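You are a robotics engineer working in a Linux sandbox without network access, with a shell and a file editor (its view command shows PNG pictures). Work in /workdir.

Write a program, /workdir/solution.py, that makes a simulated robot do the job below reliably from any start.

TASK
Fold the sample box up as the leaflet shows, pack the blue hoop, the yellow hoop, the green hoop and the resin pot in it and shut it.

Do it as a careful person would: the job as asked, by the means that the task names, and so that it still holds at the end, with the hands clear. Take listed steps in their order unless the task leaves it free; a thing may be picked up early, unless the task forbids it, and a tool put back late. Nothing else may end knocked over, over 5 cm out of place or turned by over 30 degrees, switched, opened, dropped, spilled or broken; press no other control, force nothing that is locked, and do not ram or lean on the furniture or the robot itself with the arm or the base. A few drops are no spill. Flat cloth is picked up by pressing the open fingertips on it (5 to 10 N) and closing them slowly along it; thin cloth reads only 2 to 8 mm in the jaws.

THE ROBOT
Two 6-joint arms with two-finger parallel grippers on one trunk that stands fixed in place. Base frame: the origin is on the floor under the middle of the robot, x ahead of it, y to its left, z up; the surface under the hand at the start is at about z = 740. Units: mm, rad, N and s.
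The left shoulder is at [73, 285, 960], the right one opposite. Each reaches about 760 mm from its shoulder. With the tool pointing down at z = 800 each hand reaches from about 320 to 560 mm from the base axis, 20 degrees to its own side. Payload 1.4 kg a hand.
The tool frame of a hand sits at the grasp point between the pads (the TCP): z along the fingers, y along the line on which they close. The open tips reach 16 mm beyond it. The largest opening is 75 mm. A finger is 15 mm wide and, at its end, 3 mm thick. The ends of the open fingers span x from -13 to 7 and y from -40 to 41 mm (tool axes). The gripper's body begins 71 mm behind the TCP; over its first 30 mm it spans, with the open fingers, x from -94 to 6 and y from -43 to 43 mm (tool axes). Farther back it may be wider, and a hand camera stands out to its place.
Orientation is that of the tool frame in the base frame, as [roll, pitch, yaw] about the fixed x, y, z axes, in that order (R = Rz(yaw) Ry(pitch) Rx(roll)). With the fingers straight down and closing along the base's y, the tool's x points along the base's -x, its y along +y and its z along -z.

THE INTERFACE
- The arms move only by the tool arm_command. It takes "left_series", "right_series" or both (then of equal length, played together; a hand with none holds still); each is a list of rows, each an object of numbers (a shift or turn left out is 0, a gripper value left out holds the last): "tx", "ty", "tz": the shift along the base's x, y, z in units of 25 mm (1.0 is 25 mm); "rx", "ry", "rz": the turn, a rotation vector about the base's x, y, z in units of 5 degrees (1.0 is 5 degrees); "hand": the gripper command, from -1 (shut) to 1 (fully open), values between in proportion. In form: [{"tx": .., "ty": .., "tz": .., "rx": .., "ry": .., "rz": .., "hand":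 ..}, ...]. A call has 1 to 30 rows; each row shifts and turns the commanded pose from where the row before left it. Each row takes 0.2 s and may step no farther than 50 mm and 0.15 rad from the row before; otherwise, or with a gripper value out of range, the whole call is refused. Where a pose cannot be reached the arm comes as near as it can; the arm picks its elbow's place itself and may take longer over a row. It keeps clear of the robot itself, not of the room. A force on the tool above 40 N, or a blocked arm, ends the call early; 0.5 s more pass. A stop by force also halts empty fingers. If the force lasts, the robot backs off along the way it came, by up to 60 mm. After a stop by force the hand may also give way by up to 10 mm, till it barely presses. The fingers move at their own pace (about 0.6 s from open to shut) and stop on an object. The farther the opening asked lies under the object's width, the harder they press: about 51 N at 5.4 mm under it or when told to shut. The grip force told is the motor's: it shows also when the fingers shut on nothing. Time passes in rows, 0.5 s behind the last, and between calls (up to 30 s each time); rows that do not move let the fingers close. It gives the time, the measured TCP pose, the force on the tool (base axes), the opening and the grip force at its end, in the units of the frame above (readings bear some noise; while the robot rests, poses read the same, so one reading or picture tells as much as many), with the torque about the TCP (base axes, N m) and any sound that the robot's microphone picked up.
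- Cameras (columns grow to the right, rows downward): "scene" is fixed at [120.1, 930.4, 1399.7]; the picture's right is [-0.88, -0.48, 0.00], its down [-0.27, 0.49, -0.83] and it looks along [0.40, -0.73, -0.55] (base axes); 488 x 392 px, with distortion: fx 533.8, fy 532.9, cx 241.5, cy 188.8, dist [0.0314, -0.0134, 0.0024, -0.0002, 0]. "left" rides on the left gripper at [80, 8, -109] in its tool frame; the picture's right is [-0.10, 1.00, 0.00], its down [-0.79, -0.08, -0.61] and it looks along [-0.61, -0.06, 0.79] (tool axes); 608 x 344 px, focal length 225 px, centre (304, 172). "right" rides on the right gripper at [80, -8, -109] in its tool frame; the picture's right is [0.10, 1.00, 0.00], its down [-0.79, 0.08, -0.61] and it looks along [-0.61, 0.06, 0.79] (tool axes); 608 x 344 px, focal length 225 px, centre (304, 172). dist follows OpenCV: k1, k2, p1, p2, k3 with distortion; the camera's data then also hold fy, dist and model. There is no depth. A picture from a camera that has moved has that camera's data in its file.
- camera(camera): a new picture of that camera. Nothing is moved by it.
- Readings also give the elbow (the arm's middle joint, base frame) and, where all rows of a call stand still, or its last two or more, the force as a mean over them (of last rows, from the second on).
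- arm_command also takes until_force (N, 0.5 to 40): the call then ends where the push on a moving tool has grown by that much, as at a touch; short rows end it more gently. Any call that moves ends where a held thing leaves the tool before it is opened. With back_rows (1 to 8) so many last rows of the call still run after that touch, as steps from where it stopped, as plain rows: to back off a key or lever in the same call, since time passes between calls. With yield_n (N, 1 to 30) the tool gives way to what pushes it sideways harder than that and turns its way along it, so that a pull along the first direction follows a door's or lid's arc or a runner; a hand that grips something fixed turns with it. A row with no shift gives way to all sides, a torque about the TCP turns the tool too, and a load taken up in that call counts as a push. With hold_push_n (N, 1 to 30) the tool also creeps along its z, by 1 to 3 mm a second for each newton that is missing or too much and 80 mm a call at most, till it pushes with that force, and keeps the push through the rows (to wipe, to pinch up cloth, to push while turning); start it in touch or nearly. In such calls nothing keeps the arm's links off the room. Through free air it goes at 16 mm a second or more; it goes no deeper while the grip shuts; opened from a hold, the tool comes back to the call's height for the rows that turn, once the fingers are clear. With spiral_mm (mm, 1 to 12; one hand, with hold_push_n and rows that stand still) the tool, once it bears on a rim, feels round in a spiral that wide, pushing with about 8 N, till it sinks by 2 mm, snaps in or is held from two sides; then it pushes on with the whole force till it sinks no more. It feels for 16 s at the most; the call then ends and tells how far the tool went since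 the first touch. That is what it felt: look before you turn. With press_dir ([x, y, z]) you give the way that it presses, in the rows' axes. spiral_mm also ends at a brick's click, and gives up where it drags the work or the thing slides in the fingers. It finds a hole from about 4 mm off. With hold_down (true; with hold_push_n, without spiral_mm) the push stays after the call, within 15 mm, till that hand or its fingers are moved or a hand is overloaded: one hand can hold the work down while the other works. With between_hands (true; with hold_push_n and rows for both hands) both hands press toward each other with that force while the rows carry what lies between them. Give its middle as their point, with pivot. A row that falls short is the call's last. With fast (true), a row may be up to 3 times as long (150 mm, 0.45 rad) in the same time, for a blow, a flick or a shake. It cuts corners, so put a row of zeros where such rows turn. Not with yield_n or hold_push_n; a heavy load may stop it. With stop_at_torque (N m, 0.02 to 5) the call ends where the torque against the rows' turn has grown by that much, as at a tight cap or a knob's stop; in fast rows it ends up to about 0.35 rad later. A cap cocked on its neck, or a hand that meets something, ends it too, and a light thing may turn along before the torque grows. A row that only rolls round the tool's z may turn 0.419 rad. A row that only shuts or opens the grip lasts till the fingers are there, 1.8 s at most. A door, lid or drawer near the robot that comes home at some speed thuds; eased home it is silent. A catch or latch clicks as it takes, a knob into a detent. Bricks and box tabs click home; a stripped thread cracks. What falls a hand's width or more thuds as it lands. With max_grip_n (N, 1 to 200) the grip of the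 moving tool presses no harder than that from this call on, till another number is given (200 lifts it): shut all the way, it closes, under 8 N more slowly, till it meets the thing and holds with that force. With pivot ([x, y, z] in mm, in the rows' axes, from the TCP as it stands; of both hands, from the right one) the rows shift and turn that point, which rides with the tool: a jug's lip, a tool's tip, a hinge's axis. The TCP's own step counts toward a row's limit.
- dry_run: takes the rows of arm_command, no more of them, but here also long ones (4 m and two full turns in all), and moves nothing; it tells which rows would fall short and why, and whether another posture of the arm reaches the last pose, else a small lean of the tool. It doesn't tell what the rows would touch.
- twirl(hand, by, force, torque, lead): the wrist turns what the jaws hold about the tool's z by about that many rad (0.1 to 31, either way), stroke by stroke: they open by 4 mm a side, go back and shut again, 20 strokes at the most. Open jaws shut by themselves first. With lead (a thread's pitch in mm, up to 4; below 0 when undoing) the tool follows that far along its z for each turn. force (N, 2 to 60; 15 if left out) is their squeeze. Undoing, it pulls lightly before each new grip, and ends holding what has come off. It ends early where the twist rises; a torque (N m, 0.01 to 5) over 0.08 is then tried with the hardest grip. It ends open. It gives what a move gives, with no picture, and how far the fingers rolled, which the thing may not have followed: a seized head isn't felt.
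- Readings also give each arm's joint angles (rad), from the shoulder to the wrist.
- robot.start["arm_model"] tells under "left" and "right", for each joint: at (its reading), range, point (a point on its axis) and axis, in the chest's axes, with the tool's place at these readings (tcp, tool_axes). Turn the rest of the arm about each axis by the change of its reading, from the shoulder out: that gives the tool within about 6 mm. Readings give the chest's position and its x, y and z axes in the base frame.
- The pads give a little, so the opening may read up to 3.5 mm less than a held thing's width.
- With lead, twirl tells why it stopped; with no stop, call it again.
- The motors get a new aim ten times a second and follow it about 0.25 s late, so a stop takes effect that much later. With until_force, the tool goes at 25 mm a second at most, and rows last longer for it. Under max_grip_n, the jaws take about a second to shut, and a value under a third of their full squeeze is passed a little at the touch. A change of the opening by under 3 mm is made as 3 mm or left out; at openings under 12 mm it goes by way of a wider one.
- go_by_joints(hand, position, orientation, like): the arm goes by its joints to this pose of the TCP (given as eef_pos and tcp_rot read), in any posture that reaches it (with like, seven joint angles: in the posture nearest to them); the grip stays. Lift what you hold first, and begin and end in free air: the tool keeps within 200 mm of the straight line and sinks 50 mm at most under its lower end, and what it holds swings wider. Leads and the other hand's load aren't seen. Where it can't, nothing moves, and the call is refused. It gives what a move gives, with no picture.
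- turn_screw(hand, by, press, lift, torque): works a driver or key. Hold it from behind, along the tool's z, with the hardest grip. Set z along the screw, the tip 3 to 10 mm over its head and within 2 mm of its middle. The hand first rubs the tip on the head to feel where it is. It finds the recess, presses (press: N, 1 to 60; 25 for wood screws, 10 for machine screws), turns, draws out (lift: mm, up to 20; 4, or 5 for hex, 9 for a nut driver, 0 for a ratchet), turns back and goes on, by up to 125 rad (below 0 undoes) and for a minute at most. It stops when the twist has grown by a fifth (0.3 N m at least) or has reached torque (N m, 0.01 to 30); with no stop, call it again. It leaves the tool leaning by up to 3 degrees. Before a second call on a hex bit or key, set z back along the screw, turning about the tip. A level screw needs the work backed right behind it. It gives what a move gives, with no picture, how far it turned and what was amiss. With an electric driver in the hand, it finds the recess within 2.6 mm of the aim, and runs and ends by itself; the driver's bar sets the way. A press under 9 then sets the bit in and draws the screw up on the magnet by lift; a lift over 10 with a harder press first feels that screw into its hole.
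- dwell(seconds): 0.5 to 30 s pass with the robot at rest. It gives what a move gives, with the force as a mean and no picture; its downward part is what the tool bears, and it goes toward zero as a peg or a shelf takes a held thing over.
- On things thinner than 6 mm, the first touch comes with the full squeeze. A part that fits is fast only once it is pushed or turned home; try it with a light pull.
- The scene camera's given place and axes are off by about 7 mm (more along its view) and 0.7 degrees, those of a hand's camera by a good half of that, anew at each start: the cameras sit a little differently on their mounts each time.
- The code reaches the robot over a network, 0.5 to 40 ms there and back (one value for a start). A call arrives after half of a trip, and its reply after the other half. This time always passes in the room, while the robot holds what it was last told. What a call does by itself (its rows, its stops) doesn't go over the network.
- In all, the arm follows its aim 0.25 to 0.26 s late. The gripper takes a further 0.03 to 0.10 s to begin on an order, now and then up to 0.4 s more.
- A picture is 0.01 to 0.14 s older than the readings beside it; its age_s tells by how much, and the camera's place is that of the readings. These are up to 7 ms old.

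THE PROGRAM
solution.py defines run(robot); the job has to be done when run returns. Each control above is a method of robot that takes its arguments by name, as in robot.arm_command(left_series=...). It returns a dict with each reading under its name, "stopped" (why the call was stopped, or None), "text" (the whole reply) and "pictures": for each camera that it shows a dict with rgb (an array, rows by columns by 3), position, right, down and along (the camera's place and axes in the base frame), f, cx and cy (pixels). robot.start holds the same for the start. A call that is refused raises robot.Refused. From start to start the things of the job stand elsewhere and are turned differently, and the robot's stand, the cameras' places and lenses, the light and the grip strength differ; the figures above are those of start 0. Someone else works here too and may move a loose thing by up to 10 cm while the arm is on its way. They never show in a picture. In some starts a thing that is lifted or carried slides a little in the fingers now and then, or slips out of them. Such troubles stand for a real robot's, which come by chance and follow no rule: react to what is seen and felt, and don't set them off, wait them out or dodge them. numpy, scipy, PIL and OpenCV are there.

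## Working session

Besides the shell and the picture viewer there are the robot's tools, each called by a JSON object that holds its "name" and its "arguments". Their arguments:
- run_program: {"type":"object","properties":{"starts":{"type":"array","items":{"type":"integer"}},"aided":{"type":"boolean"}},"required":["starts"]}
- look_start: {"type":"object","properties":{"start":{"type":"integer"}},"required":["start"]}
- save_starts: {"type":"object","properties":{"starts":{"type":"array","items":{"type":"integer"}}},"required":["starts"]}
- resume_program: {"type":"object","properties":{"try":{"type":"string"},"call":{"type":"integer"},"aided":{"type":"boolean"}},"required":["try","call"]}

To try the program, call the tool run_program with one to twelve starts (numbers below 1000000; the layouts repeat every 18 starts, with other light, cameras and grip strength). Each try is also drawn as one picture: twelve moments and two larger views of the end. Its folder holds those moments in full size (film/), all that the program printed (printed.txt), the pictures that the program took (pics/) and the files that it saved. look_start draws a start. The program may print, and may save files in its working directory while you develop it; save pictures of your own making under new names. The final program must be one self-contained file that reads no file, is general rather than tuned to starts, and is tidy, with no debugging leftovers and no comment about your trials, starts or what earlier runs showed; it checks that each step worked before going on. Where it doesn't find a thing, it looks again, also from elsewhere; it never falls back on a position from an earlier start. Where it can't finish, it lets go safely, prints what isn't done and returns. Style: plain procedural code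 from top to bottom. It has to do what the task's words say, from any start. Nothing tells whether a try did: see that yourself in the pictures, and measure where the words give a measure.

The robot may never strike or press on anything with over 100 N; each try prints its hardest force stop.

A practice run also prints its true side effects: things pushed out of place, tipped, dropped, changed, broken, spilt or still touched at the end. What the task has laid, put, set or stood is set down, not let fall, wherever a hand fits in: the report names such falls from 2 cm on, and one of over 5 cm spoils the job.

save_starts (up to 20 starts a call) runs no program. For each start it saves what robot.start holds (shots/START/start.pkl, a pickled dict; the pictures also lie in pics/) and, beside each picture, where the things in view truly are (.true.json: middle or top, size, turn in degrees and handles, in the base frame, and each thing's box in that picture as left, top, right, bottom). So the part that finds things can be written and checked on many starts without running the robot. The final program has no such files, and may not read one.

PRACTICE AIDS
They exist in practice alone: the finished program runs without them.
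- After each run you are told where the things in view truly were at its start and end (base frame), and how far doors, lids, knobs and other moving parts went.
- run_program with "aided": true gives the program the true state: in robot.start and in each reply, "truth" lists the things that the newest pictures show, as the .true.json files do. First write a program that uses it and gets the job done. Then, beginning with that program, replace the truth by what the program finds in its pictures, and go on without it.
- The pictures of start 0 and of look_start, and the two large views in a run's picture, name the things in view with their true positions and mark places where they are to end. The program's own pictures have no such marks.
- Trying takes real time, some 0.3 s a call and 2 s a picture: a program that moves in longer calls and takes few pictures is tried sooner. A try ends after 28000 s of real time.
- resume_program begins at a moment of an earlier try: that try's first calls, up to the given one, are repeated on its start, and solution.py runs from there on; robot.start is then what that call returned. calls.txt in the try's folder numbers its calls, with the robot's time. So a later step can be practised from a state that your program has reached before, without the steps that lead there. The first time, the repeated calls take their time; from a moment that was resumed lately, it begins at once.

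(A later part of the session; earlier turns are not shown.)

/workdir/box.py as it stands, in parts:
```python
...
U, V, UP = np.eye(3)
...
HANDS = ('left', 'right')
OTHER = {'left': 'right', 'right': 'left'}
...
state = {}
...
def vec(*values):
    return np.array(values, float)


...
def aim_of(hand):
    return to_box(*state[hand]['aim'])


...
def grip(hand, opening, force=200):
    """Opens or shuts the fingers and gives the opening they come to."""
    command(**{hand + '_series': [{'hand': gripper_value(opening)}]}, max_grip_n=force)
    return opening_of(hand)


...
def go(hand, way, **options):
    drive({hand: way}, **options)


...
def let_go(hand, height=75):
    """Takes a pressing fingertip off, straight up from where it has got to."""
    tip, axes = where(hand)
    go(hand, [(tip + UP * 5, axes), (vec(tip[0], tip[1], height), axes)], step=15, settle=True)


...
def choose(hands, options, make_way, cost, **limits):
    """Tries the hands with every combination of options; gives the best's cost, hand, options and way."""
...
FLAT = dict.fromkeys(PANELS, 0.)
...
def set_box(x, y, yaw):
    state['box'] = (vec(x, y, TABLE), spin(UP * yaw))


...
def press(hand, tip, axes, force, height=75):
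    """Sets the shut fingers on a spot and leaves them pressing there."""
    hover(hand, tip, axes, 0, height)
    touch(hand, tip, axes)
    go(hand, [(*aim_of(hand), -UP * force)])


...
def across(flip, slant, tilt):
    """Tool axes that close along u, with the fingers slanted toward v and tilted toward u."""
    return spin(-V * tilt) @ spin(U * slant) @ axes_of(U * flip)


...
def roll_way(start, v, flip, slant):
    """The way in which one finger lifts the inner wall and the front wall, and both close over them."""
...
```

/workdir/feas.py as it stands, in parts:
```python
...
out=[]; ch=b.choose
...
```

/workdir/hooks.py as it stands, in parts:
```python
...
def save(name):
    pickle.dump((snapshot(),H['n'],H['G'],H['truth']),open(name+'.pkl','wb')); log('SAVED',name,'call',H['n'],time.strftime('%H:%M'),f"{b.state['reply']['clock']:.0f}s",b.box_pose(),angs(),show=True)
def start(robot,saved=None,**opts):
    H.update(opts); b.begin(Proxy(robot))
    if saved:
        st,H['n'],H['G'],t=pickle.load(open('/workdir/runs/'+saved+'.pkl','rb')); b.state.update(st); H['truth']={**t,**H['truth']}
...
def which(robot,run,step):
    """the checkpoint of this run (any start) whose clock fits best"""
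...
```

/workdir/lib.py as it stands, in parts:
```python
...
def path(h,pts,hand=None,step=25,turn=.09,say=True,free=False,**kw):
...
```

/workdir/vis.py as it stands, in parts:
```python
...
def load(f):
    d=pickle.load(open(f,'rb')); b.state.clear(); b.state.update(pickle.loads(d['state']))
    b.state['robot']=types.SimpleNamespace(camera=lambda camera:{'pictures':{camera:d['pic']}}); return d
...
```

```bash
cd /workdir; cat src/p4.py src/p5.py src/p9.py
```

```text
# ---------------------------------------------------------------- sliding the box

def rim_points():
    poses = panel_poses(state['angles'])
    return np.vstack([poses[name][0] + points @ poses[name][1].T for name, (points, _) in RIMS.items()])


def route(*places):
    """Places (x, y, yaw) in small steps from where the box is through the given ones."""
    stops = [box_pose()]
    for place in places:
        stops += list(np.linspace(stops[-1], place, 2 + int((abs(place - stops[-1]) / (25, 25, 10)).max()))[1:])
    return stops


def board_gap(place, points):
    """How far these points of the box are from the board with the box at this place."""
    x, y, yaw = state['board']
    local = (vec(place[0] - x, place[1] - y, 0) + points @ spin(UP * place[2]).T) @ spin(UP * yaw)
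    return np.linalg.norm(np.maximum(abs(local) - BOARD, 0)[:, :2], axis=1).min()


def clear_route(nearest, *places):
    """The route through places (x, yaw), at the least y from the nearest on that keeps the box off the board."""
    points = rim_points()
    room = min(18, board_gap(box_pose(), points) - 1)
    for y in range(nearest, 300, 5):
        stops = route(*[vec(x, y, yaw) for x, yaw in places])
        if min(board_gap(stop, points) for stop in stops) >= room:
            return stops
    raise RuntimeError('there is no room to slide the box')


def carry(stops):
    """Pinches a side wall and slides the box along a route."""
    def pinch_way(side, u, flip, slant):
        tip, axes = vec(u, side * (86.5 + splay), 29), spin(V * slant) @ axes_of(V * flip)
        way = [(shift + turn @ tip, turn @ axes) for shift, turn in moves]
        return [(tip + UP * 50, axes), *way, (way[-1][0] + UP * 50, way[-1][1])]

    splay = 20 * max(0, cos(min(state['angles'][side + ' side'] for side in HANDS)))
    moves = [(to_box(vec(x, y, TABLE), DOWN)[0], spin(UP * (yaw - stops[0][2]))) for x, y, yaw in stops]
    _, hand, _, way = choose(HANDS, [(1, -1), (-25, 0, 25), (1, -1), range(-30, 31, 10)], pinch_way,
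                             lambda side, u, flip, slant: abs(slant) * .3 + abs(u) * .1, opening=36)
    park(OTHER[hand])
    hover(hand, *way[0], 40 + splay)
    go(hand, way[1:2], step=15)
    grip(hand, 0, 15)
    go(hand, way[2:-1], step=20, turn=7, settle=True)
    grip(hand, 36 + splay)
    go(hand, way[-1:])
    set_box(*stops[-1])
    view_from_above(hand, U * 30, 330)
    observe(hand)


def slide_box(nearest, *places):
    """Brings the box to the last of the places (x, yaw), by way of the others while it has yet to turn."""
    for _ in range(4):
        stops = clear_route(nearest, *(places if abs(box_pose()[2] - places[-1][1]) > 25 else places[-1:]))
        if (abs(stops[-1] - stops[0]) < (12, 20, 5)).all():
            return
        carry(stops)
    raise RuntimeError('the box could not be brought within reach')


def bring_front_within_reach():
    state['first x'] = box_pose()[0]
    slide_box(70, (max(415, state['first x'] - 55), -20))


def bring_lid_within_reach():
    near = max(280, state['first x'] - 70)
    slide_box(-20, (near, 10), (near, 70), (max(365, state['first x'] - 80), 90))


# ---------------------------------------------------------------- holding

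def pressing_pose(hand, spots, costs, avoid):
    """The cost and the pose with which the shut fingers best press down on one of the spots."""
    costs = costs + .5 * (90 - lean(ATTITUDES[:, 2] @ STIFF_LINE))
    some = np.argsort(costs)[:5000:2]
    tips, axes = np.repeat(spots, len(some), 0), np.tile(ATTITUDES[some], (len(spots), 1, 1))
    cost, index = cheapest(hand, tips[:, None] + vec(ZERO, UP * 30), axes[:, None], np.tile(costs[some], len(spots)),
                           avoid, margin=.2, room=30)
    return cost, (tips[index] + UP * overhang(axes[index], -UP), axes[index])


def holding_pose(hand, spots, avoid, swept=()):
    """The same for holding the box down, clear of its walls and of the points through which they swing."""
    walls = [(*to_base(point, DOWN)[0], -15) for point in (*rim_points()[::2], *swept) if point[2] > 30]
    return pressing_pose(hand, spots, 0, obstacles(avoid, *walls))


def press(hand, tip, axes, force, height=75):
    """Sets the shut fingers on a spot and leaves them pressing there."""
    hover(hand, tip, axes, 0, height)
    touch(hand, tip, axes)
    go(hand, [(*aim_of(hand), -UP * force)])


def hold_box(plan, spots):
    """Picks the hand for a piece of work, brings it over its first pose and holds the box with the other.

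    For a hand, the plan gives the cost, poses that it passes, and details, which are returned with the hand.
    """
    choices = []
    for hand in HANDS:
        cost, poses, details = plan(hand)
        poses = [(poses[0][0] * (1, 1, 0) + UP * 75, poses[0][1]), *poses]
        if cost < 500:
            more, hold = holding_pose(OTHER[hand], spots, room_taken(hand, poses, 56))
            choices.append((cost + more, hand, poses[0], details, hold))
    cost, hand, first, details, hold = min(choices, key=lambda choice: choice[0], default=[np.inf] * 5)
    if cost > 500:
        raise RuntimeError('the box is out of reach')
    park(OTHER[hand])
    hover(hand, *first, 50)
    press(OTHER[hand], *hold, 18)
    return hand, details


def release_and_look(hand, target):
    let_go(OTHER[hand])
    view_from_above(hand, target, 290)
    observe(hand)


# ---------------------------------------------------------------- the sides

def overbend_way(side, start, goal, flip, slant):
    """The way in which the shut fingers push a side wall over and down, inward."""
    way, out = [], V * side
    for angle in (start - 15, *np.linspace(start, goal, 14)):
        roll, inward = np.interp(angle, (70, 135), (-32, 0)), ray(out, angle + 90)
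        axes = axes_of(flip * ray(out, roll), ray(out, roll - 90)) @ spin(-V * slant)
        tip = out * 86.5 + UP * CARD / 2 + 38 * ray(out, angle) - inward * (CARD / 2 + overhang(axes, inward))
        way.append((tip, axes, inward * np.interp(angle, (start, 135, 150), (0, 3, 18))))
    return [(way[0][0] - way[0][1][:, 2] * 45, way[0][1])] + way


def plan_overbend(hand, *aim):
    cost, _, _, way = choose([hand], [(1, -1), range(-15, 36, 5)], lambda *stance: overbend_way(*aim, *stance),
                             lambda flip, slant: abs(slant - 10) * .4)
    return cost, way[::3], way


def set_sides_upright():
    """Bends each side so far over that it springs back to upright."""
    for side, sign in SIDE.items():
        name, ears, goals = side + ' side', [f'{side} {end} ear' for end in ('front', 'back')], [161, 163, 165]
        while state['angles'][name] < 78:
            if not goals:
                raise RuntimeError(f'the {name} does not stay upright')
            fold(name, 132, 55)
            aim = sign, state['angles'][name], goals.pop(0)
            hand, way = hold_box(lambda hand: plan_overbend(hand, *aim),
                                 [vec(u, -sign * v, CARD) for u in (-35, 0, 35) for v in (0, 25, 50)])
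            expect({name: 85, **dict.fromkeys(ears, -36)})
            go(hand, way[:2], step=15, settle=True, opening=0)
            for part in (way[2:11], way[11:]):
                go(hand, part, step=5)
            if where(hand)[0][2] < way[-1][0][2] - 9:
                let_go(hand)
            else:
                go(hand, [point[:2] for point in way[-2::-1]], step=9)
            release_and_look(hand, V * sign * 40)


# ---------------------------------------------------------------- the ears

def ear_frame(side, end, angle):
    """With a side at this angle: its ear's foot, and the ways up its crease, on along the side and inward."""
    return vec(end * 65.7, side * 86.5, CARD / 2), ray(V * side, angle), U * end, ray(V * side, angle + 90)


def twist_way(side, end, start, flip, slant, stop):
    """The way in which an ear, pinched by its faces, is turned inward with its side held upright."""
    way = []
    for angle in np.linspace(start, stop, 9):
        foot, up, flat, inward = ear_frame(side, end, np.interp(angle, (-5, 20), (90, 84)))
        out = flat * cos(angle) + inward * sin(angle)
        axes = spin(np.cross(out, up) * slant) @ axes_of(flip * np.cross(up, out), -up)
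        way.append((foot + 22 * up + out * (38 + .3 * slant + 5 * axes[:, 0] @ out), axes))
    return way


def sweep_point(side, end, flip, slant, angle, opening, clear=0):
    """The waypoint with one open finger on the back of an ear and the other inside the side wall."""
    wall = 91 if clear < 0 else np.interp(angle, (20, 60, 120, 165), (84, 78, 80, 91))
    foot, up, flat, inward = ear_frame(side, end, wall)
    axes = spin(np.cross(U, up) * slant) @ axes_of(flip * inward, -up)
    blade = vec(*[(x, y * flip, -back) for back in (0, 15 / cos(slant)) for x in (-4.5 - .95 * back, 4)
                  for y in (-1, 1 + .2 * back)]) @ axes.T
    blade -= np.outer(blade @ up, up)
    out, normal = flat * cos(angle) + inward * sin(angle), inward * cos(angle) - flat * sin(angle)
    weights = np.exp(blade @ (normal - .5 * out * (angle < 45)) / 2)
    contact = weights @ blade / weights.sum()
    tip = foot + 30 * up + 38 * out - contact - normal * (CARD / 2 + clear + ((blade - contact) @ normal).max())
    push = normal * angle / 50 if angle <= 120 else -flat * 3 * sin(angle)
    return tip - inward * (opening / 2 + 1), axes, push * (clear == 0), opening


def plan_ear(hand, start, side, end):
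    def trial(*stance):
        way = [sweep_point(side, end, *stance, angle, 56) for angle in (0, 90, 160)]
        return way + [(way[0][0] + UP * 45, way[0][1])]

    twisting, _, _, twist = choose([hand], [(start, start + 13), (1, -1), range(-20, 31, 5), (45, 60, 75, 90)],
                                   lambda *options: twist_way(side, end, *options),
                                   lambda first, flip, slant, stop: abs(slant) * .3 + (first - stop + 130) * .4,
                                   opening=56)
    sweeping, _, stance, sweep = choose([hand], [(1, -1), range(-10, 36, 5)], trial,
                                        lambda flip, slant: abs(slant - (24 if end < 0 else 10)) * .5, opening=56)
    if start > 8:
        return sweeping, sweep, (None, stance)
    return twisting + sweeping, twist[::2] + sweep + [(twist[-4][0] + UP * 55, twist[-4][1])], (twist, stance)


def twist_ear(hand, way):
    tip, axes = way[0]
    go(hand, [(tip - axes[:, 2] * 42, axes), (tip, axes)], step=15, settle=True, opening=56)
    grip(hand, 0, 25)
    go(hand, way[1:] + way[-2:-5:-1], step=6)
    grip(hand, 40)
    go(hand, [(way[-4][0] + UP * 55, way[-4][1])])


def sweep_ear(hand, side, *stance):
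    stance = side, *stance
    tip, axes = sweep_point(*stance, 0, 56, 3)[:2]
    hover(hand, tip - axes[:, 2] * 40, axes, 56)
    go(hand, [(tip - axes[:, 2] * 35, axes), (tip, axes)], step=15, settle=True)
    go(hand, [sweep_point(*stance, angle, 56) for angle in range(15, 106, 15)], step=6)
    go(hand, [sweep_point(*stance, *step) for step in ((120, 45), (135, 36), (150, 27), (165, 17), (172, 12))], step=4)
    way = [sweep_point(*stance, *step, -.1) for step in ((150, 25), (135, 33), (120, 39), (100, 44), (70, 44))]
    go(hand, way, step=6)
    middle = way[0][0] * (.5, 0, 1)
    go(hand, [(way[-1][0] + UP * 30, axes), (middle + V * side * 76 + UP * 30, axes), (middle + V * side * 76, axes)], step=15)
    go(hand, [(middle + V * side * v, axes) for v in (58, 72)], step=3)
    go(hand, [(middle + V * side * 72 + UP * 45, axes)], step=15)


def fold_ears():
    for (side, sign), (end, way) in itertools.product(SIDE.items(), (('back', 1), ('front', -1))):
        name, tries = f'{side} {end} ear', 0
        while state['angles'][name] < 72:
            tries += 1
            if tries > 4:
                raise RuntimeError(f'the {name} does not stay folded')
            spots = [vec(-way * u, -sign * v, CARD) for u in (0, 35, 93) for v in (-15, 20, 50)]
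            hand, (twist, stance) = hold_box(lambda hand: plan_ear(hand, state['angles'][name], sign, way), spots)
            expect({name: 86})
            if twist:
                twist_ear(hand, twist)
            sweep_ear(hand, sign, way, *stance)
            release_and_look(hand, vec(way * 50, sign * 30, 0))


# ---------------------------------------------------------------- the front wall

def across(flip, slant, tilt):
    """Tool axes that close along u, with the fingers slanted toward v and tilted toward u."""
    return spin(-V * tilt) @ spin(U * slant) @ axes_of(U * flip)


def inner_wall_point(front, total, reach):
    """A point of the inner wall, which stands at the total angle while the front wall is at its own."""
    return (vec(-69.1, 0, CARD / 2) + 47.9 * ray(-U, front) + 6.8 * ray(-U, min(total - 8, front + 75))
            + reach * ray(-U, total))


def roll_way(start, v, flip, slant):
    """The way in which one finger lifts the inner wall and the front wall, and both close over them."""
    def edge(front, total, clear=0):
        point = inner_wall_point(front, total, length) + V * v
        return point + depth * axes[:, 2] - U * (overhang(axes, U) + .2 * depth + 1 + clear)

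    axes, length = across(flip, slant, 24), 50.5 if 29 < abs(v) < 66 else 47.5
    depth = min(19, ((length + 6) * sin(start) - overhang(axes, -UP) - 2) / -axes[2, 2])
    way = [(edge(0, start, 10) - axes[:, 2] * 15, axes, ZERO, 0), (edge(0, start, 10), axes, ZERO, 0)]
    way += [(edge(np.interp(total, (start, 68, 80), (0, 10, 19)), total), axes, U * 2, 0)
            for total in np.linspace(start, 80, 8)]
    for front, total, tilt, opening in (
            (34, 95, 24, 20), (49, 110, 24, 40), (64, 125, 22, 55), (78, 140, 20, 55), (87, 153, 20, 55),
            (89, 168, 20, 55), (90, 185, 15, 48), (90, 198, 10, 41), (90, 214, 3, 36), (90, 230, -4, 31),
            (90, 245, -10, 26)):
        axes, normal = across(flip, slant, tilt), ray(-U, total + 90)
        finger = inner_wall_point(front, total, length - depth) + V * v
        finger -= normal * (CARD / 2 + overhang(axes, normal) - abs(axes[:, 1] @ normal))
        way.append((finger - flip * axes[:, 1] * (opening / 2 + 1), axes, normal * 1.5 * (total < 200), opening))
    return way


def plan_roll():
    """The hand that rolls the front wall, its way, and the pose in which the other presses on the wall's crest."""
    plans = []
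    upright = lean(ATTITUDES[:, 0, 2]) + .2 * lean(ATTITUDES[:, 1, 2]) + .15 * lean(ATTITUDES[:, 1, 0])
    for hand, v in itertools.product(HANDS, (-55, -20, 20, 55)):
        cost, _, stance, way = choose([hand], [[v], (1, -1), range(-30, 31, 10)],
                                      lambda *options: roll_way(state['angles']['wall top'], *options),
                                      lambda v, flip, slant: abs(slant) * .3, opening=50)
        if cost < 500:
            pinching = obstacles(room_taken(hand, [(vec(-65, v, 22), across(*stance[1:], 0))], 9))
            spots = [vec(-62.8, -np.sign(v) * far, 53) for far in (45, 70)]
            more, pose = pressing_pose(OTHER[hand], spots, upright, pinching)
            plans.append((cost + more, hand, stance, pose))
    if not plans:
        raise RuntimeError('the front wall is out of reach')
    return min(plans, key=lambda plan: plan[0])[1:]


def lift_inner_wall():
    fold('wall top', 75, 22)


def roll_front_wall():
    hand, stance, crest = state['roll'] = plan_roll()
    helper, way = OTHER[hand], roll_way(state['angles']['wall top'], *stance)
    spots = [vec(u, -np.sign(stance[0]) * v, CARD) for u in (20, 40) for v in (20, 45)]
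    swept = [inner_wall_point(90, total, 52) + V * v for total in range(120, 211, 15) for v in range(-84, 85, 12)]
    _, pose = holding_pose(helper, spots, room_taken(hand, way[1::3], 50), swept)
    hover(hand, *way[0][:2], 0)
    press(helper, *pose, 24)
    go(hand, way[:1], settle=True)
    go(hand, way[1:2], settle=True)
    for part in (way[2:10], way[10:14], way[14:17], way[17:20], way[20:]):
        go(hand, part, step=5)
    grip(hand, 0, 40)
    grip(hand, 0, 10)
    let_go(helper)


def lock_front_wall():
    hand, stance, crest = state['roll']
    helper, clicks = OTHER[hand], state['clicks']
    press(helper, *crest, 18)
    tip, axes = aim_of(helper)
    go(helper, [(tip, axes, -UP * 26)])
    grip(hand, 22)
    for force in (29, 32, 35):
        if state['clicks'] == clicks:
            go(helper, [(tip, axes, -UP * force)])
    state['angles'].update({'front wall': 90, 'wall top': 90, 'inner wall': 90})


# ---------------------------------------------------------------- the job

def begin(robot):
    state.update(robot=robot, reply=robot.start, clicks=0, white={}, angles=dict(FLAT), doubtful=[],
                 errors={hand: np.zeros(15) for hand in HANDS})
    set_box(400, 100, 0)
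    for hand in HANDS:
        restart(hand)
```

```bash
cd /workdir; cat src/p3.py; tail -25 runs/077_start0/log.txt | cut -c1-220
```

```text
# ---------------------------------------------------------------- folding a flat panel up

def rest_angle(angle):
    """The angle to which a crease springs back after a fold to this one."""
    return .583 * (angle - 14.6)


def panel_length(name):
    _, crease, out, corners = PANELS[name]
    return ((corners - crease) @ out).max() + (panel_length('inner wall') if name == 'wall top' else 0)


def compass_pose(name, stance, inset, opening, roll, press=0, height=0):
    """The waypoint with the inner fingertip inset from a panel's crease and the hand rolled inward about it."""
    (_, crease, out, _), (side, slant, offset) = PANELS[name], stance
    inner = crease - out * inset + np.cross(UP, out) * offset + UP * (CARD / 2 + height + 2 * sin(max(roll, 0)))
    axes = axes_of(side * ray(out, roll), ray(out, roll - 90)) @ spin(-V * slant)
    tip = inner + ray(out, roll) * opening / 2 - axes[:, 0] * 4 * np.sign(slant)
    return tip, axes, np.r_[-UP * press, np.cross(inner - tip, -UP * press) * np.interp(roll, (-2, 4), (.3, 1))]


def compass_arc(length, inset, start, goal, most=38):
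    """Rows of (panel's angle, hand's roll, opening) in which the outer finger takes a panel toward the goal."""
    rows, roll, half = [], np.interp(start, (40, 55), (-2.6, 3)), CARD / 2
    for angle in np.arange(start, max(start + 5, goal) + .1):
        x, z = inset + length * cos(angle), length * sin(angle) - half
        if not rows:
            depth = z * cos(roll) - x * sin(roll)
        sticking = (np.arctan2(z, x) - np.arcsin(min(1, depth / np.hypot(x, z)))) / DEG
        on_face = np.arctan2(.68 * length * sin(angle) - half * cos(angle) - half,
                             inset + .68 * length * cos(angle) + half * sin(angle)) / DEG
        if sticking > most and angle - most < 55:
            break
        if rows and angle < 100:
            roll = min(most, max(roll, sticking, min(roll + 2, angle - 60)))
        elif rows:
            roll = min(most, np.clip(on_face, roll - 1, roll + 1))
        edge = x * cos(roll) + z * sin(roll)
        if edge < 3:
            break
        rows.append((angle, roll, edge + half * sin(angle - roll) if angle < 90 + roll else
                     (inset * sin(angle) + half * (1 + cos(angle))) / sin(angle - roll)))
    return vec(*rows)


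def compass_plan(name, goal):
    """The inset and the arc of the next pass over a panel."""
    length, start = panel_length(name), max(0, state['angles'][name])
    inset = min(length + 6, 67 - length * cos(start)) if start > 10 else 7
    return inset, compass_arc(length, inset, start, min(goal, 82 if start < 30 else 132 if inset < length - 9 else 180))


def compass_pass(hand, name, stance, inset, arc):
    """Presses the inner fingertip on the card while the outer finger folds the panel, and lets it spring back."""
    def pose(opening, roll, press=0):
        return compass_pose(name, stance, inset, opening, roll, press, height)

    def bite(angle, roll):
        return np.interp(angle - roll, (50, 65), (1, 0))

    (start, roll, opening), height, slack = arc[0], 0, 0
    rest = max(start, rest_angle(arc[-1, 0]))
    expect({name: rest})
    wide = min(75, opening + 9)
    tip, axes, _ = pose(wide, roll)
    travel(hand, tip - axes[:, 2] * 55, axes, wide)
    height = touch(hand, tip, axes)
    if height > 6:
        return let_go(hand)
    go(hand, [pose(wide, roll, 13)])
    if start < 45:
        go(hand, [pose(opening + 2, roll, 13)], opening=25, max_grip_n=10)
        slack = grip(hand, 25, 10) - opening
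    pace = np.maximum(abs(np.diff(arc[:, 1])) / np.where(arc[1:, 1] < 3, 1.2, 3.5), abs(np.diff(arc[:, 2])) / 3.1)
    pace = np.r_[0, np.cumsum(pace)]
    rows = vec(*[np.interp(np.linspace(0, pace[-1], int(pace[-1]) + 2), pace, column) for column in arc.T]).T
    for part in np.array_split(rows, min(len(rows), max(3, len(rows) // 6))):
        way = [(*pose(opening + slack * bite(angle, roll), roll, 19), opening + (slack - 3) * bite(angle, roll))
               for angle, roll, opening in part]
        go(hand, way, step=9, max_grip_n=10 if part[0, 0] - part[0, 1] < 55 else 22)
        if bite(*part[-1, :2]) == 1:
            slack = opening_of(hand) - part[-1, 2]
    back = [(opening + slack * bite(angle, roll), roll) for angle, roll, opening in rows[::-1] if angle > rest + 3]
    go(hand, [(*pose(opening, roll, 12), opening) for opening, roll in back], step=9, max_grip_n=200)
    wide = min(75, back[-1][0] + 8)
    tip, axes, push = pose(wide, back[-1][1], 6)
    go(hand, [(tip, axes, push, wide), (tip - axes[:, 2] * 5, axes), (tip - axes[:, 2] * 50, axes)], step=12)


def fold(name, goal, enough):
    """Folds a panel in passes as far as the goal, until it stays at an angle that is enough."""
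    def trial(*stance):
        return [compass_pose(name, stance, *pose) for pose in
                ((7, 65, -2.5), (20, 55, 38), (45, 25, 38), (7, 65, 0, 0, 72), (70, 75, 5, 0, 145))]

    offsets = (0,) if name == 'wall top' or 'wing' in name else (-30, 0, 30)
    if state['angles'][name] >= enough:
        return
    _, hand, stance, _ = choose(HANDS, [(1, -1), range(-15, 36, 5), offsets], trial,
                                lambda side, slant, offset: abs(slant - 14) * .4 + abs(offset) * .2, opening=70)
    park(OTHER[hand])
    for _ in range(9):
        hover(hand, *compass_pose(name, stance, 70, 75, 5)[:2], 75, 150)
        observe(hand)
        if state['angles'][name] >= enough:
            return
        compass_pass(hand, name, stance, *compass_plan(name, goal))
    raise RuntimeError(f'the {name} does not stay up')


def raise_sides():
    for side in HANDS:
        fold(side + ' side', 132, 58)


def raise_wings_and_flap():
    for side in HANDS:
        fold(side + ' lid wing', 176, 89)
    fold('lid flap', 110, 47)
308 611s touch:341<press:1097 R 5 [ 20.  -20.   12.2] e [-2.9  1.1  0.5] F [-0. -1.  1.] o0.0 g39 | iw=3 lbe=84 lfe=86 ls=80 rbe=88 rfe=90 rs=83 wt=24 
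309 613s touch:342<press:1097 R 5 [ 20.  -20.   -1.8] e [-0.2  2.6  4.6] F [-2. -2.  0.] o0.0 g39 | iw=3 lbe=84 lfe=86 ls=80 rbe=88 rfe=90 rs=83 wt=24 
310 614s press:1098<run:13 R 5 [ 20.  -20.    2.8] e [-2.3  0.7 -5.8] F [ 0. -0. 23.] o0.0 g40 | iw=3 lbe=84 lfe=86 ls=80 rbe=88 rfe=90 rs=83 wt=24 
311 616s run:14 L 3 [-183.5   55.7   23.5] e [-3.3 -1.   2.1] F [ 1. -0.  1.] o0.0 g37 r [ 1. -1. 22.] | iw=3 lbe=84 lfe=86 ls=80 rbe=88 rfe=90 rs=83 wt=24 left hand out of reach, approached as far as the arm can: row 3 
312 616s run:15 L 1 [-177.4   58.3   10. ] e [-7.3 -3.4 15.9] F [ 1.  0. -0.] o0.0 g38 r [ 2. -2. 23.] | iw=3 lbe=84 lfe=86 ls=80 rbe=88 rfe=90 rs=83 wt=24 left hand out of reach, approached as far as the arm can: row 1 
313 620s run:16 L 13 [-147.4   58.3   38.3] e [-3.4 -2.2 -1.1] F [-4.  0.  1.] o0.0 g37 r [ 1. -2. 23.] | iw=10 lbe=84 lfe=86 ls=80 rbe=88 rfe=90 rs=83 wt=50 
314 622s run:17 L 7 [-124.6   58.3   56.1] e [-4.  -2.2 -0.7] F [-4. -1. -1.] o0.0 g38 r [ 2. -2. 24.] | fw=13 iw=12 lbe=84 lfe=86 ls=80 rbe=88 rfe=90 rs=83 wt=59 
315 622s run:18 L 2 [-119.1   55.    62.1] e [-5.2 -0.5 -2. ] F [-3.  0. -2.] o19.8 g0 r [ 1. -2. 23.] | fw=24 iw=13 lbe=84 lfe=86 ls=80 rbe=88 rfe=90 rs=83 wt=63 
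316 623s run:18 L 2 [-110.    55.    66.2] e [-5.8  0.5 -3. ] F [-3.  1.  2.] o39.6 g0 r [ 2. -1. 24.] | fw=38 iw=12 lbe=84 lfe=86 ls=80 rbe=88 rfe=90 rs=83 wt=65 
317 625s run:18 L 3 [-97.4  55.   67.1] e [-3.3  0.9 -1.2] F [-3.  0.  2.] o55.2 g0 r [ 1. -2. 24.] | fw=59 iw=11 lbe=84 lfe=86 ls=80 rbe=88 rfe=90 rs=83 wt=61 
318 626s run:18 L 4 [-78.7  55.   65.6] e [-1.5  1.  -1.2] F [-2.  2.  1.] o55.2 g0 r [ 2. -2. 23.] | fw=76 iw=11 lbe=84 lfe=86 ls=80 rbe=88 rfe=90 rs=83 wt=59 
319 627s run:18 L 3 [-65.8  55.   59.7] e [-1.5  0.8 -0.2] F [-3.  1.  1.] o55.4 g0 r [ 2. -2. 25.] | fw=87 iw=11 lbe=84 lfe=97 ls=80 rbe=88 rfe=92 rs=83 wt=58 
320 628s run:18 L 3 [-60.   55.   50.6] e [-0.5  1.3  0.2] F [-3.  1.  6.] o55.2 g0 r [ 1. -1. 22.] | fw=91 iw=19 lbe=84 lfe=104 ls=82 rbe=88 rfe=99 rs=83 wt=58 
321 629s run:18 L 2 [-55.1  55.   44.2] e [-1.6  0.2  1.2] F [-4.  1.  8.] o47.6 g0 r [ 2. -1. 23.] | fw=91 iw=32 lbe=84 lfe=104 ls=85 rbe=88 rfe=98 rs=84 wt=60 
322 630s run:18 L 1 [-53.  55.  40.] e [-2.5  0.9  1.4] F [-2.  1.  8.] o40.8 g0 r [ 1. -2. 24.] | fw=91 iw=46 lbe=84 lfe=103 ls=87 rbe=88 rfe=97 rs=85 wt=58 
323 631s run:18 L 2 [-54.   55.   34.6] e [-2.3  0.3  2. ] F [-2.  1.  7.] o35.6 g0 r [ 2. -1. 24.] | fw=91 iw=52 lbe=84 lfe=94 ls=87 rbe=88 rfe=94 rs=87 wt=66 
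324 632s run:18 L 2 [-56.8  55.   29.8] e [-2.6  0.6  3.5] F [-2.  1.  8.] o31.2 g1 r [ 1. -2. 22.] | fw=91 iw=63 lbe=84 lfe=94 ls=87 rbe=88 rfe=94 rs=87 wt=69 
325 633s run:18 L 2 [-60.6  55.   26. ] e [-4.3 -0.1  4.6] F [1. 1. 6.] o26.8 g3 r [ 1. -1. 25.] | fw=89 iw=77 lbe=84 lfe=91 ls=88 rbe=88 rfe=91 rs=88 wt=72 
326 635s grip:206<run:19 L 1 [-60.6  55.   26. ] e [-8.7 -0.5  3.8] F [-1.  0.  5.] o16.0 g11 r [ 1. -2. 23.] | fw=91 iw=99 lbe=84 lfe=91 ls=88 rbe=88 rfe=91 rs=88 wt=71 
SAVED rolled call 326 03:29 635s [420.2  67.9 -18. ] fw=91 iw=99 lbe=84 lfe=91 ls=88 rbe=88 rfe=91 rs=88 wt=71
327 636s run:23 L 1 [-64.9  59.   25.7] e [-3.5 -2.8  3.9] F [-2. -1.  4.] o13.2 g8 r [ 1. -1. 23.] | fw=90 iw=103 lbe=84 lfe=91 ls=88 rbe=88 rfe=91 rs=88 wt=70 
328 637s run:23 L 1 [-64.7  59.   26.2] e [-4.8 -3.3  3.4] F [-1.  0.  7.] o9.2 g18 r [ 1. -2. 24.] | fw=90 iw=112 lbe=84 lfe=90 ls=88 rbe=88 rfe=90 rs=88 wt=68 
329 638s run:23 L 1 [-65.1  59.   26.6] e [-4.2 -2.8  3.2] F [ 0. -1.  8.] o9.0 g17 r [ 2. -2. 22.] | fw=90 iw=115 lbe=84 lfe=90 ls=88 rbe=88 rfe=90 rs=88 wt=63 
330 639s grip:206<run:24 L 1 [-65.1  59.   26.6] e [-4.2 -3.4  3.2] F [1. 1. 9.] o8.6 g35 r [ 2. -2. 23.] | fw=90 iw=117 lbe=84 lfe=90 ls=88 rbe=88 rfe=90 rs=88 wt=63 
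SAVED squeezed call 330 03:29 639s [420.2  67.9 -18. ] fw=90 iw=117 lbe=84 lfe=90 ls=88 rbe=88 rfe=90 rs=88 wt=63
```

```bash
cd /workdir; cp solution.py old/sol_077.py; cat > solution.py <<'EOF'
import sys; sys.path.insert(0,'/workdir')
from hooks import *
from box import *
def run(robot):
    start(robot,saved=which(robot,'077','squeezed'),cheat=True)
    hand, stance, crest = state['roll']
    helper=OTHER[hand]; print(crest)
    grip(hand,0,10)
    let_go(helper)
    press(helper,*crest,10)
    tip,axes=aim_of(helper)
    for f in (15,20,25): go(helper,[(tip,axes,-UP*f)])
    save('pressed')
    grip(hand,13)
    for f in (28,31): 
        if not state['clicks']: go(helper,[(tip,axes,-UP*f)])
    save('end')
EOF
```

```text
(no output)
```

{"name": "resume_program", "arguments": {"try": "077_start0", "call": 330, "aided": true}}

```text
start 0: the program ran to its end; ended at 655 s after 12 calls; force stops 0; side effects: sample box front is still touched; sample box inner is still touched; sample box right side is still touched; picture: runs/078_start0/film.png
truly, at the start (base frame, mm): sample box middle [375.0, 17.0, 741.0], turned -80.0 degrees; blue hoop middle [428.0, -212.0, 758.0], turned 169.0 degrees; sample box inside top [377.0, 17.0, 743.0], turned -80.0 degrees; yellow hoop middle [350.0, -197.0, 758.0], turned 169.0 degrees; green hoop middle [413.0, -295.0, 758.0], turned 169.0 degrees; resin pot middle [334.0, -280.0, 759.0], turned 169.0 degrees; sample box front wall middle [283.0, 1.0, 741.0], turned to -0.0 degrees (shut 90.0, open 0.0); sample box wall top middle [256.0, -3.0, 741.0], turned to -0.0 degrees (shut 90.0, open 0.0); sample box inner wall middle [230.0, -8.0, 741.0], turned to -0.0 degrees (shut 90.0, open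 0.0); sample box left front ear middle [263.0, 110.0, 741.0], turned to -0.0 degrees (shut 90.0, open 0.0); sample box right front ear middle [300.0, -108.0, 741.0], turned to -0.0 degrees (shut 90.0, open 0.0); sample board middle [381.0, -246.0, 744.0], turned 169.0 degrees; sample box left side middle [357.0, 126.0, 741.0], turned to 0.0 degrees (shut 90.0, open 0.0); sample box right side middle [394.0, -92.0, 741.0], turned to 0.0 degrees (shut 90.0, open 0.0); sample box back wall middle [467.0, 33.0, 741.0], turned to -0.0 degrees (shut 90.0, open 0.0); sample box left back ear middle [448.0, 141.0, 741.0], turned to 0.0 degrees (shut 90.0, open 0.0)
truly, at the end (base frame, mm): sample box middle [406.0, 69.0, 741.0], turned -108.0 degrees; sample box inside top [407.0, 68.0, 743.0], turned -108.0 degrees; resin pot middle [335.0, -285.0, 759.0], turned 171.0 degrees; sample box left front ear middle [361.0, 144.0, 767.0], turned to 89.5 degrees (shut 90.0, open 0.0); sample box right front ear middle [325.0, 34.0, 766.0], turned to 89.6 degrees (shut 90.0, open 0.0); sample box wall top middle [342.0, 89.0, 791.0], turned to 60.2 degrees (shut 90.0, open 0.0); sample box inner wall middle [350.0, 87.0, 770.0], turned to 108.1 degrees (shut 90.0, open 0.0); sample box front wall middle [340.0, 90.0, 766.0], turned to 89.3 degrees (shut 90.0, open 0.0); sample box right side middle [379.0, -14.0, 766.0], turned to 88.8 degrees (shut 90.0, open 0.0); sample box left side middle [433.0, 152.0, 766.0], turned to 87.7 degrees (shut 90.0, open 0.0); sample box right back ear middle [451.0, -9.0, 766.0], turned to 88.2 degrees (shut 90.0, open 0.0); sample box left back ear middle [490.0, 105.0, 767.0], turned to 83.8 degrees (shut 90.0, open 0.0); sample box back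 wall middle [494.0, 40.0, 742.0], turned to 0.0 degrees (shut 90.0, open 0.0); sample box right lid wing middle [550.0, -83.0, 742.0], turned to 0.1 degrees (shut 90.0, open 0.0); sample box lid middle [578.0, 13.0, 742.0], turned to -0.0 degrees (shut 90.0, open 0.0); sample box left lid wing middle [612.0, 107.0, 742.0], turned to 0.1 degrees (shut 90.0, open 0.0)
truly, parts that move: sample box front wall turns from 90 (shut) to 0 (open) degrees: -0 at the start, -0 to 91.4 on the way, 89.3 at the end; sample box wall top turns from 90 (shut) to 0 (open) degrees: -0 at the start, -0 to 71.5 on the way, 60.2 at the end; sample box inner wall turns from 90 (shut) to 0 (open) degrees: -0 at the start, -0 to 117 on the way, 108.1 at the end; sample box left front ear turns from 90 (shut) to 0 (open) degrees: -0 at the start, -0 to 104.4 on the way, 89.5 at the end; sample box right front ear turns from 90 (shut) to 0 (open) degrees: -0 at the start, -0 to 99.2 on the way, 89.6 at the end; sample box left side turns from 90 (shut) to 0 (open) degrees: 0 at the start, 0 to 88.3 on the way, 87.7 at the end; sample box right side turns from 90 (shut) to 0 (open) degrees: 0 at the start, 0 to 89.1 on the way, 88.8 at the end; sample box back wall turns from 90 (shut) to 0 (open) degrees: -0 at the start, -0.6 to -0 on the way, 0 at the end
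resume (np.float64(37.01638696017885), '077_start0/squeezed')
(array([-62.8, -70. ,  54.8]), array([[-1. , -0. ,  0. ],
       [ 0. ,  0.6,  0.8],
       [-0. ,  0.8, -0.6]]))
SAVED pressed call 339 03:51 653s [420.2  67.9 -18. ] bw=-1 fw=90 iw=117 lbe=84 lfe=90 ls=88 rbe=88 rfe=90 rs=88 wt=63
SAVED end call 342 03:51 655s [420.2  67.9 -18. ] fw=89 iw=108 lbe=84 lfe=90 ls=88 rbe=88 rfe=90 rs=89 wt=60
```

```bash
cd /workdir; cat runs/078_start0/log.txt | cut -c1-220; ls runs/078_start0/ runs/078_start0/film
```

```text
331 640s grip:206<run:8 L 1 [-65.1  59.   26.6] e [-4.1 -3.4  3.5] F [1. 1. 8.] o8.6 g34 r [ 2. -1. 23.] | fw=90 iw=117 lbe=84 lfe=90 ls=88 rbe=88 rfe=90 rs=88 wt=63 
332 642s let_go:349<run:9 R 10 [ 17.5 -19.3  75. ] e [-0.5  1.6 -1.2] F [ 0.  0. -0.] o0.0 g39 | bw=-1 fw=90 iw=116 lbe=84 lfe=90 ls=88 rbe=88 rfe=90 rs=88 wt=64 
333 646s travel:317<hover:329 R 18 [-62.8 -70.   75. ] e [ 0.1 -4.9 -3.3] F [ 1.  1. -0.] o0.0 g39 | bw=-1 fw=90 iw=116 lbe=84 lfe=90 ls=88 rbe=88 rfe=90 rs=88 wt=64 
334 647s touch:341<press:1097 R 1 [-62.8 -70.   62.8] e [-0.3 -0.7 -0. ] F [ 0. -0.  1.] o0.0 g39 | bw=-1 fw=90 iw=116 lbe=84 lfe=90 ls=88 rbe=88 rfe=90 rs=88 wt=64 
335 649s touch:342<press:1097 R 5 [-62.8 -70.   48.8] e [0.5 0.9 1.5] F [-1. -1.  1.] o0.0 g40 | bw=-1 fw=90 iw=116 lbe=84 lfe=90 ls=88 rbe=88 rfe=90 rs=88 wt=64 
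336 650s press:1098<run:10 R 3 [-62.8 -70.   48.8] e [ 1.3 -4.8 -9.2] F [1. 0. 7.] o0.0 g39 | bw=-1 fw=90 iw=116 lbe=84 lfe=90 ls=88 rbe=88 rfe=90 rs=88 wt=64 
337 651s run:12 R 2 [-62.8 -70.   48.8] e [  1.3  -5.2 -10.5] F [ 1. -1.  9.] o0.0 g39 | bw=-1 fw=90 iw=116 lbe=84 lfe=90 ls=88 rbe=88 rfe=90 rs=88 wt=64 
338 652s run:12 R 2 [-62.8 -70.   48.8] e [  0.5  -6.6 -12.4] F [ 1. -3. 16.] o0.0 g39 | bw=-1 fw=90 iw=116 lbe=84 lfe=90 ls=88 rbe=88 rfe=90 rs=88 wt=63 
339 653s run:12 R 2 [-62.8 -70.   48.8] e [ -0.5  -8.8 -14.6] F [ 1. -4. 22.] o0.0 g39 | bw=-1 fw=90 iw=117 lbe=84 lfe=90 ls=88 rbe=88 rfe=90 rs=88 wt=63 
SAVED pressed call 339 03:51 653s [420.2  67.9 -18. ] bw=-1 fw=90 iw=117 lbe=84 lfe=90 ls=88 rbe=88 rfe=90 rs=88 wt=63
340 654s grip:206<run:14 L 1 [-65.1  59.   26.6] e [-2.6 -2.   3.1] F [-1. -1.  6.] o13.2 g3 r [-0. -1. 19.] | fw=89 iw=108 lbe=84 lfe=90 ls=88 rbe=88 rfe=90 rs=89 wt=60 
341 654s run:16 R 1 [-62.8 -70.   48.8] e [  0.1  -9.1 -15.5] F [ 0.  1. 20.] o0.0 g40 | fw=89 iw=108 lbe=84 lfe=90 ls=88 rbe=88 rfe=90 rs=89 wt=60 
342 655s run:16 R 1 [-62.8 -70.   48.8] e [ -0.5  -9.6 -17.1] F [ 1. -0. 22.] o0.0 g39 | fw=89 iw=108 lbe=84 lfe=90 ls=88 rbe=88 rfe=90 rs=89 wt=60 
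SAVED end call 342 03:51 655s [420.2  67.9 -18. ] fw=89 iw=108 lbe=84 lfe=90 ls=88 rbe=88 rfe=90 rs=89 wt=60
runs/078_start0/:
box_used.py
calls.txt
end.pkl
film
film.png
log.txt
pressed.pkl
printed.txt
solution.py

runs/078_start0/film:
00_598s.png
01_598s.png
02_598s.png
03_630s.png
04_630s.png
05_630s.png
06_630s.png
07_630s.png
08_630s.png
09_655s.png
10_655s.png
11_655s.png
```

View /workdir/runs/078_start0/film.png

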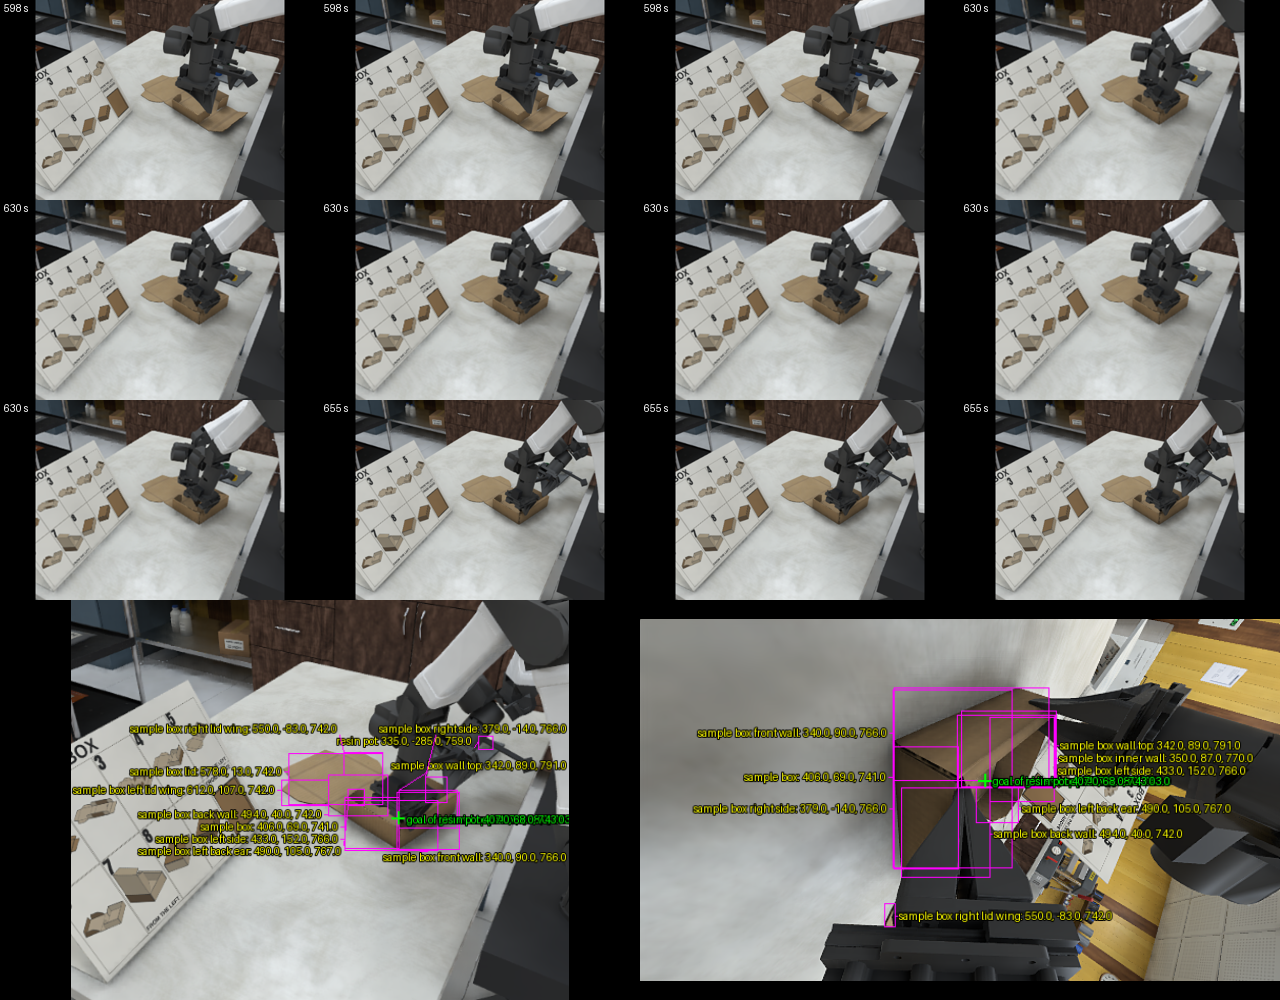

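```bash
cd /workdir
python -c "
import pickle,numpy as np
st=pickle.load(open('runs/077_start0/squeezed.pkl','rb'))[0]
print(st['roll'][:2]); print(st['left']['aim'][1].round(2), st['box'][1].round(2))
from PIL import Image
import glob
a=Image.open('start0/pics/000_scene.png'); print(a.size)
a.crop((230,0,488,230)).resize((1032,920),Image.LANCZOS).save('v/a.png')
"; ls runs/077_start0/pics | tail -3; ls runs/078_start0/film
```

```text
('left', (55, -1, 10))
[[-0.3  -0.95  0.09]
 [-0.94  0.31  0.15]
 [-0.17 -0.03 -0.98]] [[ 0.95  0.31  0.  ]
 [-0.31  0.95  0.  ]
 [ 0.    0.    1.  ]]
(488, 392)
353_right.json
353_right.png
00_598s.png
01_598s.png
02_598s.png
03_630s.png
04_630s.png
05_630s.png
06_630s.png
07_630s.png
08_630s.png
09_655s.png
10_655s.png
11_655s.png
```

View /workdir/v/a.png

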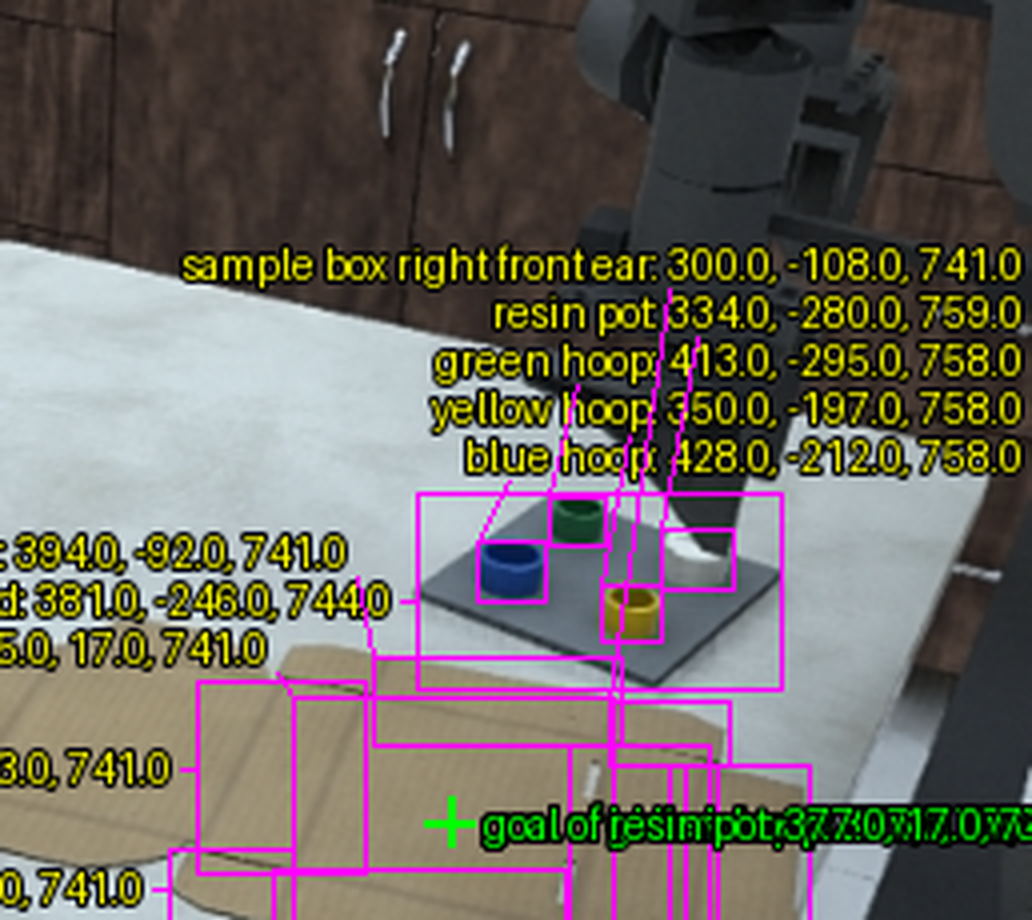

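```bash
cd /workdir; cat feas.py; cat > t11.py <<'EOF'
from box import *
import box as b
np.set_printoptions(precision=1,suppress=True,linewidth=200)
state.update(errors={h:np.zeros(15) for h in HANDS},angles=dict(FLAT))
for pose in [(420,70,-20),(440,70,-20),(440,150,-20),(420,70,0),(440,70,0),(400,70,30),(400,150,30),(380,70,60),(380,150,60),(380,30,90),(380,120,90),(415,30,90),(415,120,90)]:
    set_box(*pose); out=[]
    for h in HANDS:
        for end in (1,-1):
            c,_,st,way=choose([h],[[end*57],[end],[end*27]],lambda *o: roll_way(24,*o)+[(vec(-65,o[0],14),across(*o[1:],0))],lambda *o:0,opening=50,room=30)
            out.append(f'{h[0]}{end:+d}:{c:.0f}')
    print(pose,*out)
EOF
python t11.py
```

```text
import sys,time; sys.path.insert(0,'/workdir')
import numpy as np; np.set_printoptions(precision=0,suppress=True,linewidth=200)
import box as b; from dev import start,truth
BC=[(381,-246),(510,-149),(272,-108),(477,-133),(398,-266),(393,-204),(343,-105),(423,-158),(536,-150),(478,-152),(340,-183),(292,-243),(327,-152),(397,-114),(393,-197),(337,-176),(493,-180),(400,-258)]
out=[]; ch=b.choose
def choose(*a,**k): r=ch(*a,**k); out.append(f'{r[1][0].upper()}{r[0]:.0f}'); return r
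b.choose=choose
class Done(Exception): pass
def stop(*a,**k): raise Done
b.park=stop
def tryit(f,*a):
    try: f(*a)
    except Done: pass
for i in [int(x) for x in sys.argv[1:]] or range(18):
    s=start(i); b.state.update(reply=s,errors={h:np.zeros(15) for h in b.HANDS},white={},angles=dict(b.FLAT)); T=truth(i); out.clear()
    b.set_box(*T['sample box']['centre'][:2],T['sample box']['yaw']+90)
    v=b.prepare('right',s['pictures']['right']); m=b.match_board(v,b.box_pose()*(1,1,0)-(0,270,0),180,12,np.arange(0,90,9)); e=m[:2]-BC[i]
    yaw=[t['yaw'] for n,t in T.items() if 'hoop' in n or 'board' in n or 'pot' in n]; b.state['board']=np.r_[BC[i],yaw[0] if yaw else m[2]]
    g=b.board_gap(b.box_pose(),b.rim_points()); p0=b.box_pose(); t=time.time()
    for n in ('left side','right side'): tryit(b.fold,n,160,80)
    b.state['angles'].update({'left side':85,'right side':85}); r1=b.clear_route(70,(max(415,p0[0]-55),-20)); out.append('c'); tryit(b.carry,r1); b.set_box(*r1[-1]); out.append('e')
    for side in (1,-1):
        for end in (1,-1):
            b.state['angles']['x']=-20; tryit(b.twist_ear,'x',side,end); tryit(b.sweep_ear,'x',side,end)
    b.state['angles'].pop('x'); out.append('i'); tryit(b.fold,'inner wall',82,26); b.state['angles']['inner wall']=30
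    n=len(out); pp=b.pressing_pose; cs=[]
    def spy(*a): r=pp(*a); cs.append(r[0]); return r
    b.pressing_pose=spy; h,st,cr=b.plan_roll(); b.pressing_pose=pp; cc=[int(x[1:]) for x in out[n:]]; del out[n:]; out.append(f'roll {h[0]}{st} {min(a+c for a,c in zip([x for x in cc if x<500],cs)):.0f}')
    b.state['angles'].update({n:90 for n in b.PANELS if 'ear' in n or n in('front wall','wall top','inner wall')}); near=max(280,p0[0]-70)
    r2=b.clear_route(-20,(near,10),(near,70),(max(365,p0[0]-80),90)); out.append('c'); tryit(b.carry,r2); b.set_box(*r2[-1]); out.append('w')
    for n in ('left lid wing','right lid wing','lid flap'): tryit(b.fold,n,160,80)
    print(i,'e',e,'gap %.0f'%g,r1[-1][:2],r2[-1][:2],*out,f'{time.time()-t:.0f}s',flush=True)
(420, 70, -20) l+1:93 l-1:49 r+1:1425 r-1:1198
(440, 70, -20) l+1:34 l-1:13 r+1:1353 r-1:1159
(440, 150, -20) l+1:34 l-1:13 r+1:1367 r-1:1163
(420, 70, 0) l+1:124 l-1:1275 r+1:1337 r-1:1257
(440, 70, 0) l+1:36 l-1:1168 r+1:1235 r-1:1168
(400, 70, 30) l+1:72 l-1:1519 r+1:57 r-1:178
(400, 150, 30) l+1:55 l-1:1488 r+1:98 r-1:1258
(380, 70, 60) l+1:1192 l-1:1309 r+1:6 r-1:11
(380, 150, 60) l+1:1071 l-1:1360 r+1:1084 r-1:35
(380, 30, 90) l+1:1191 l-1:1120 r+1:1064 r-1:1229
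(380, 120, 90) l+1:1195 l-1:1169 r+1:1133 r-1:1159
(415, 30, 90) l+1:1191 l-1:1140 r+1:1141 r-1:1238
(415, 120, 90) l+1:1194 l-1:1188 r+1:1135 r-1:1174
```

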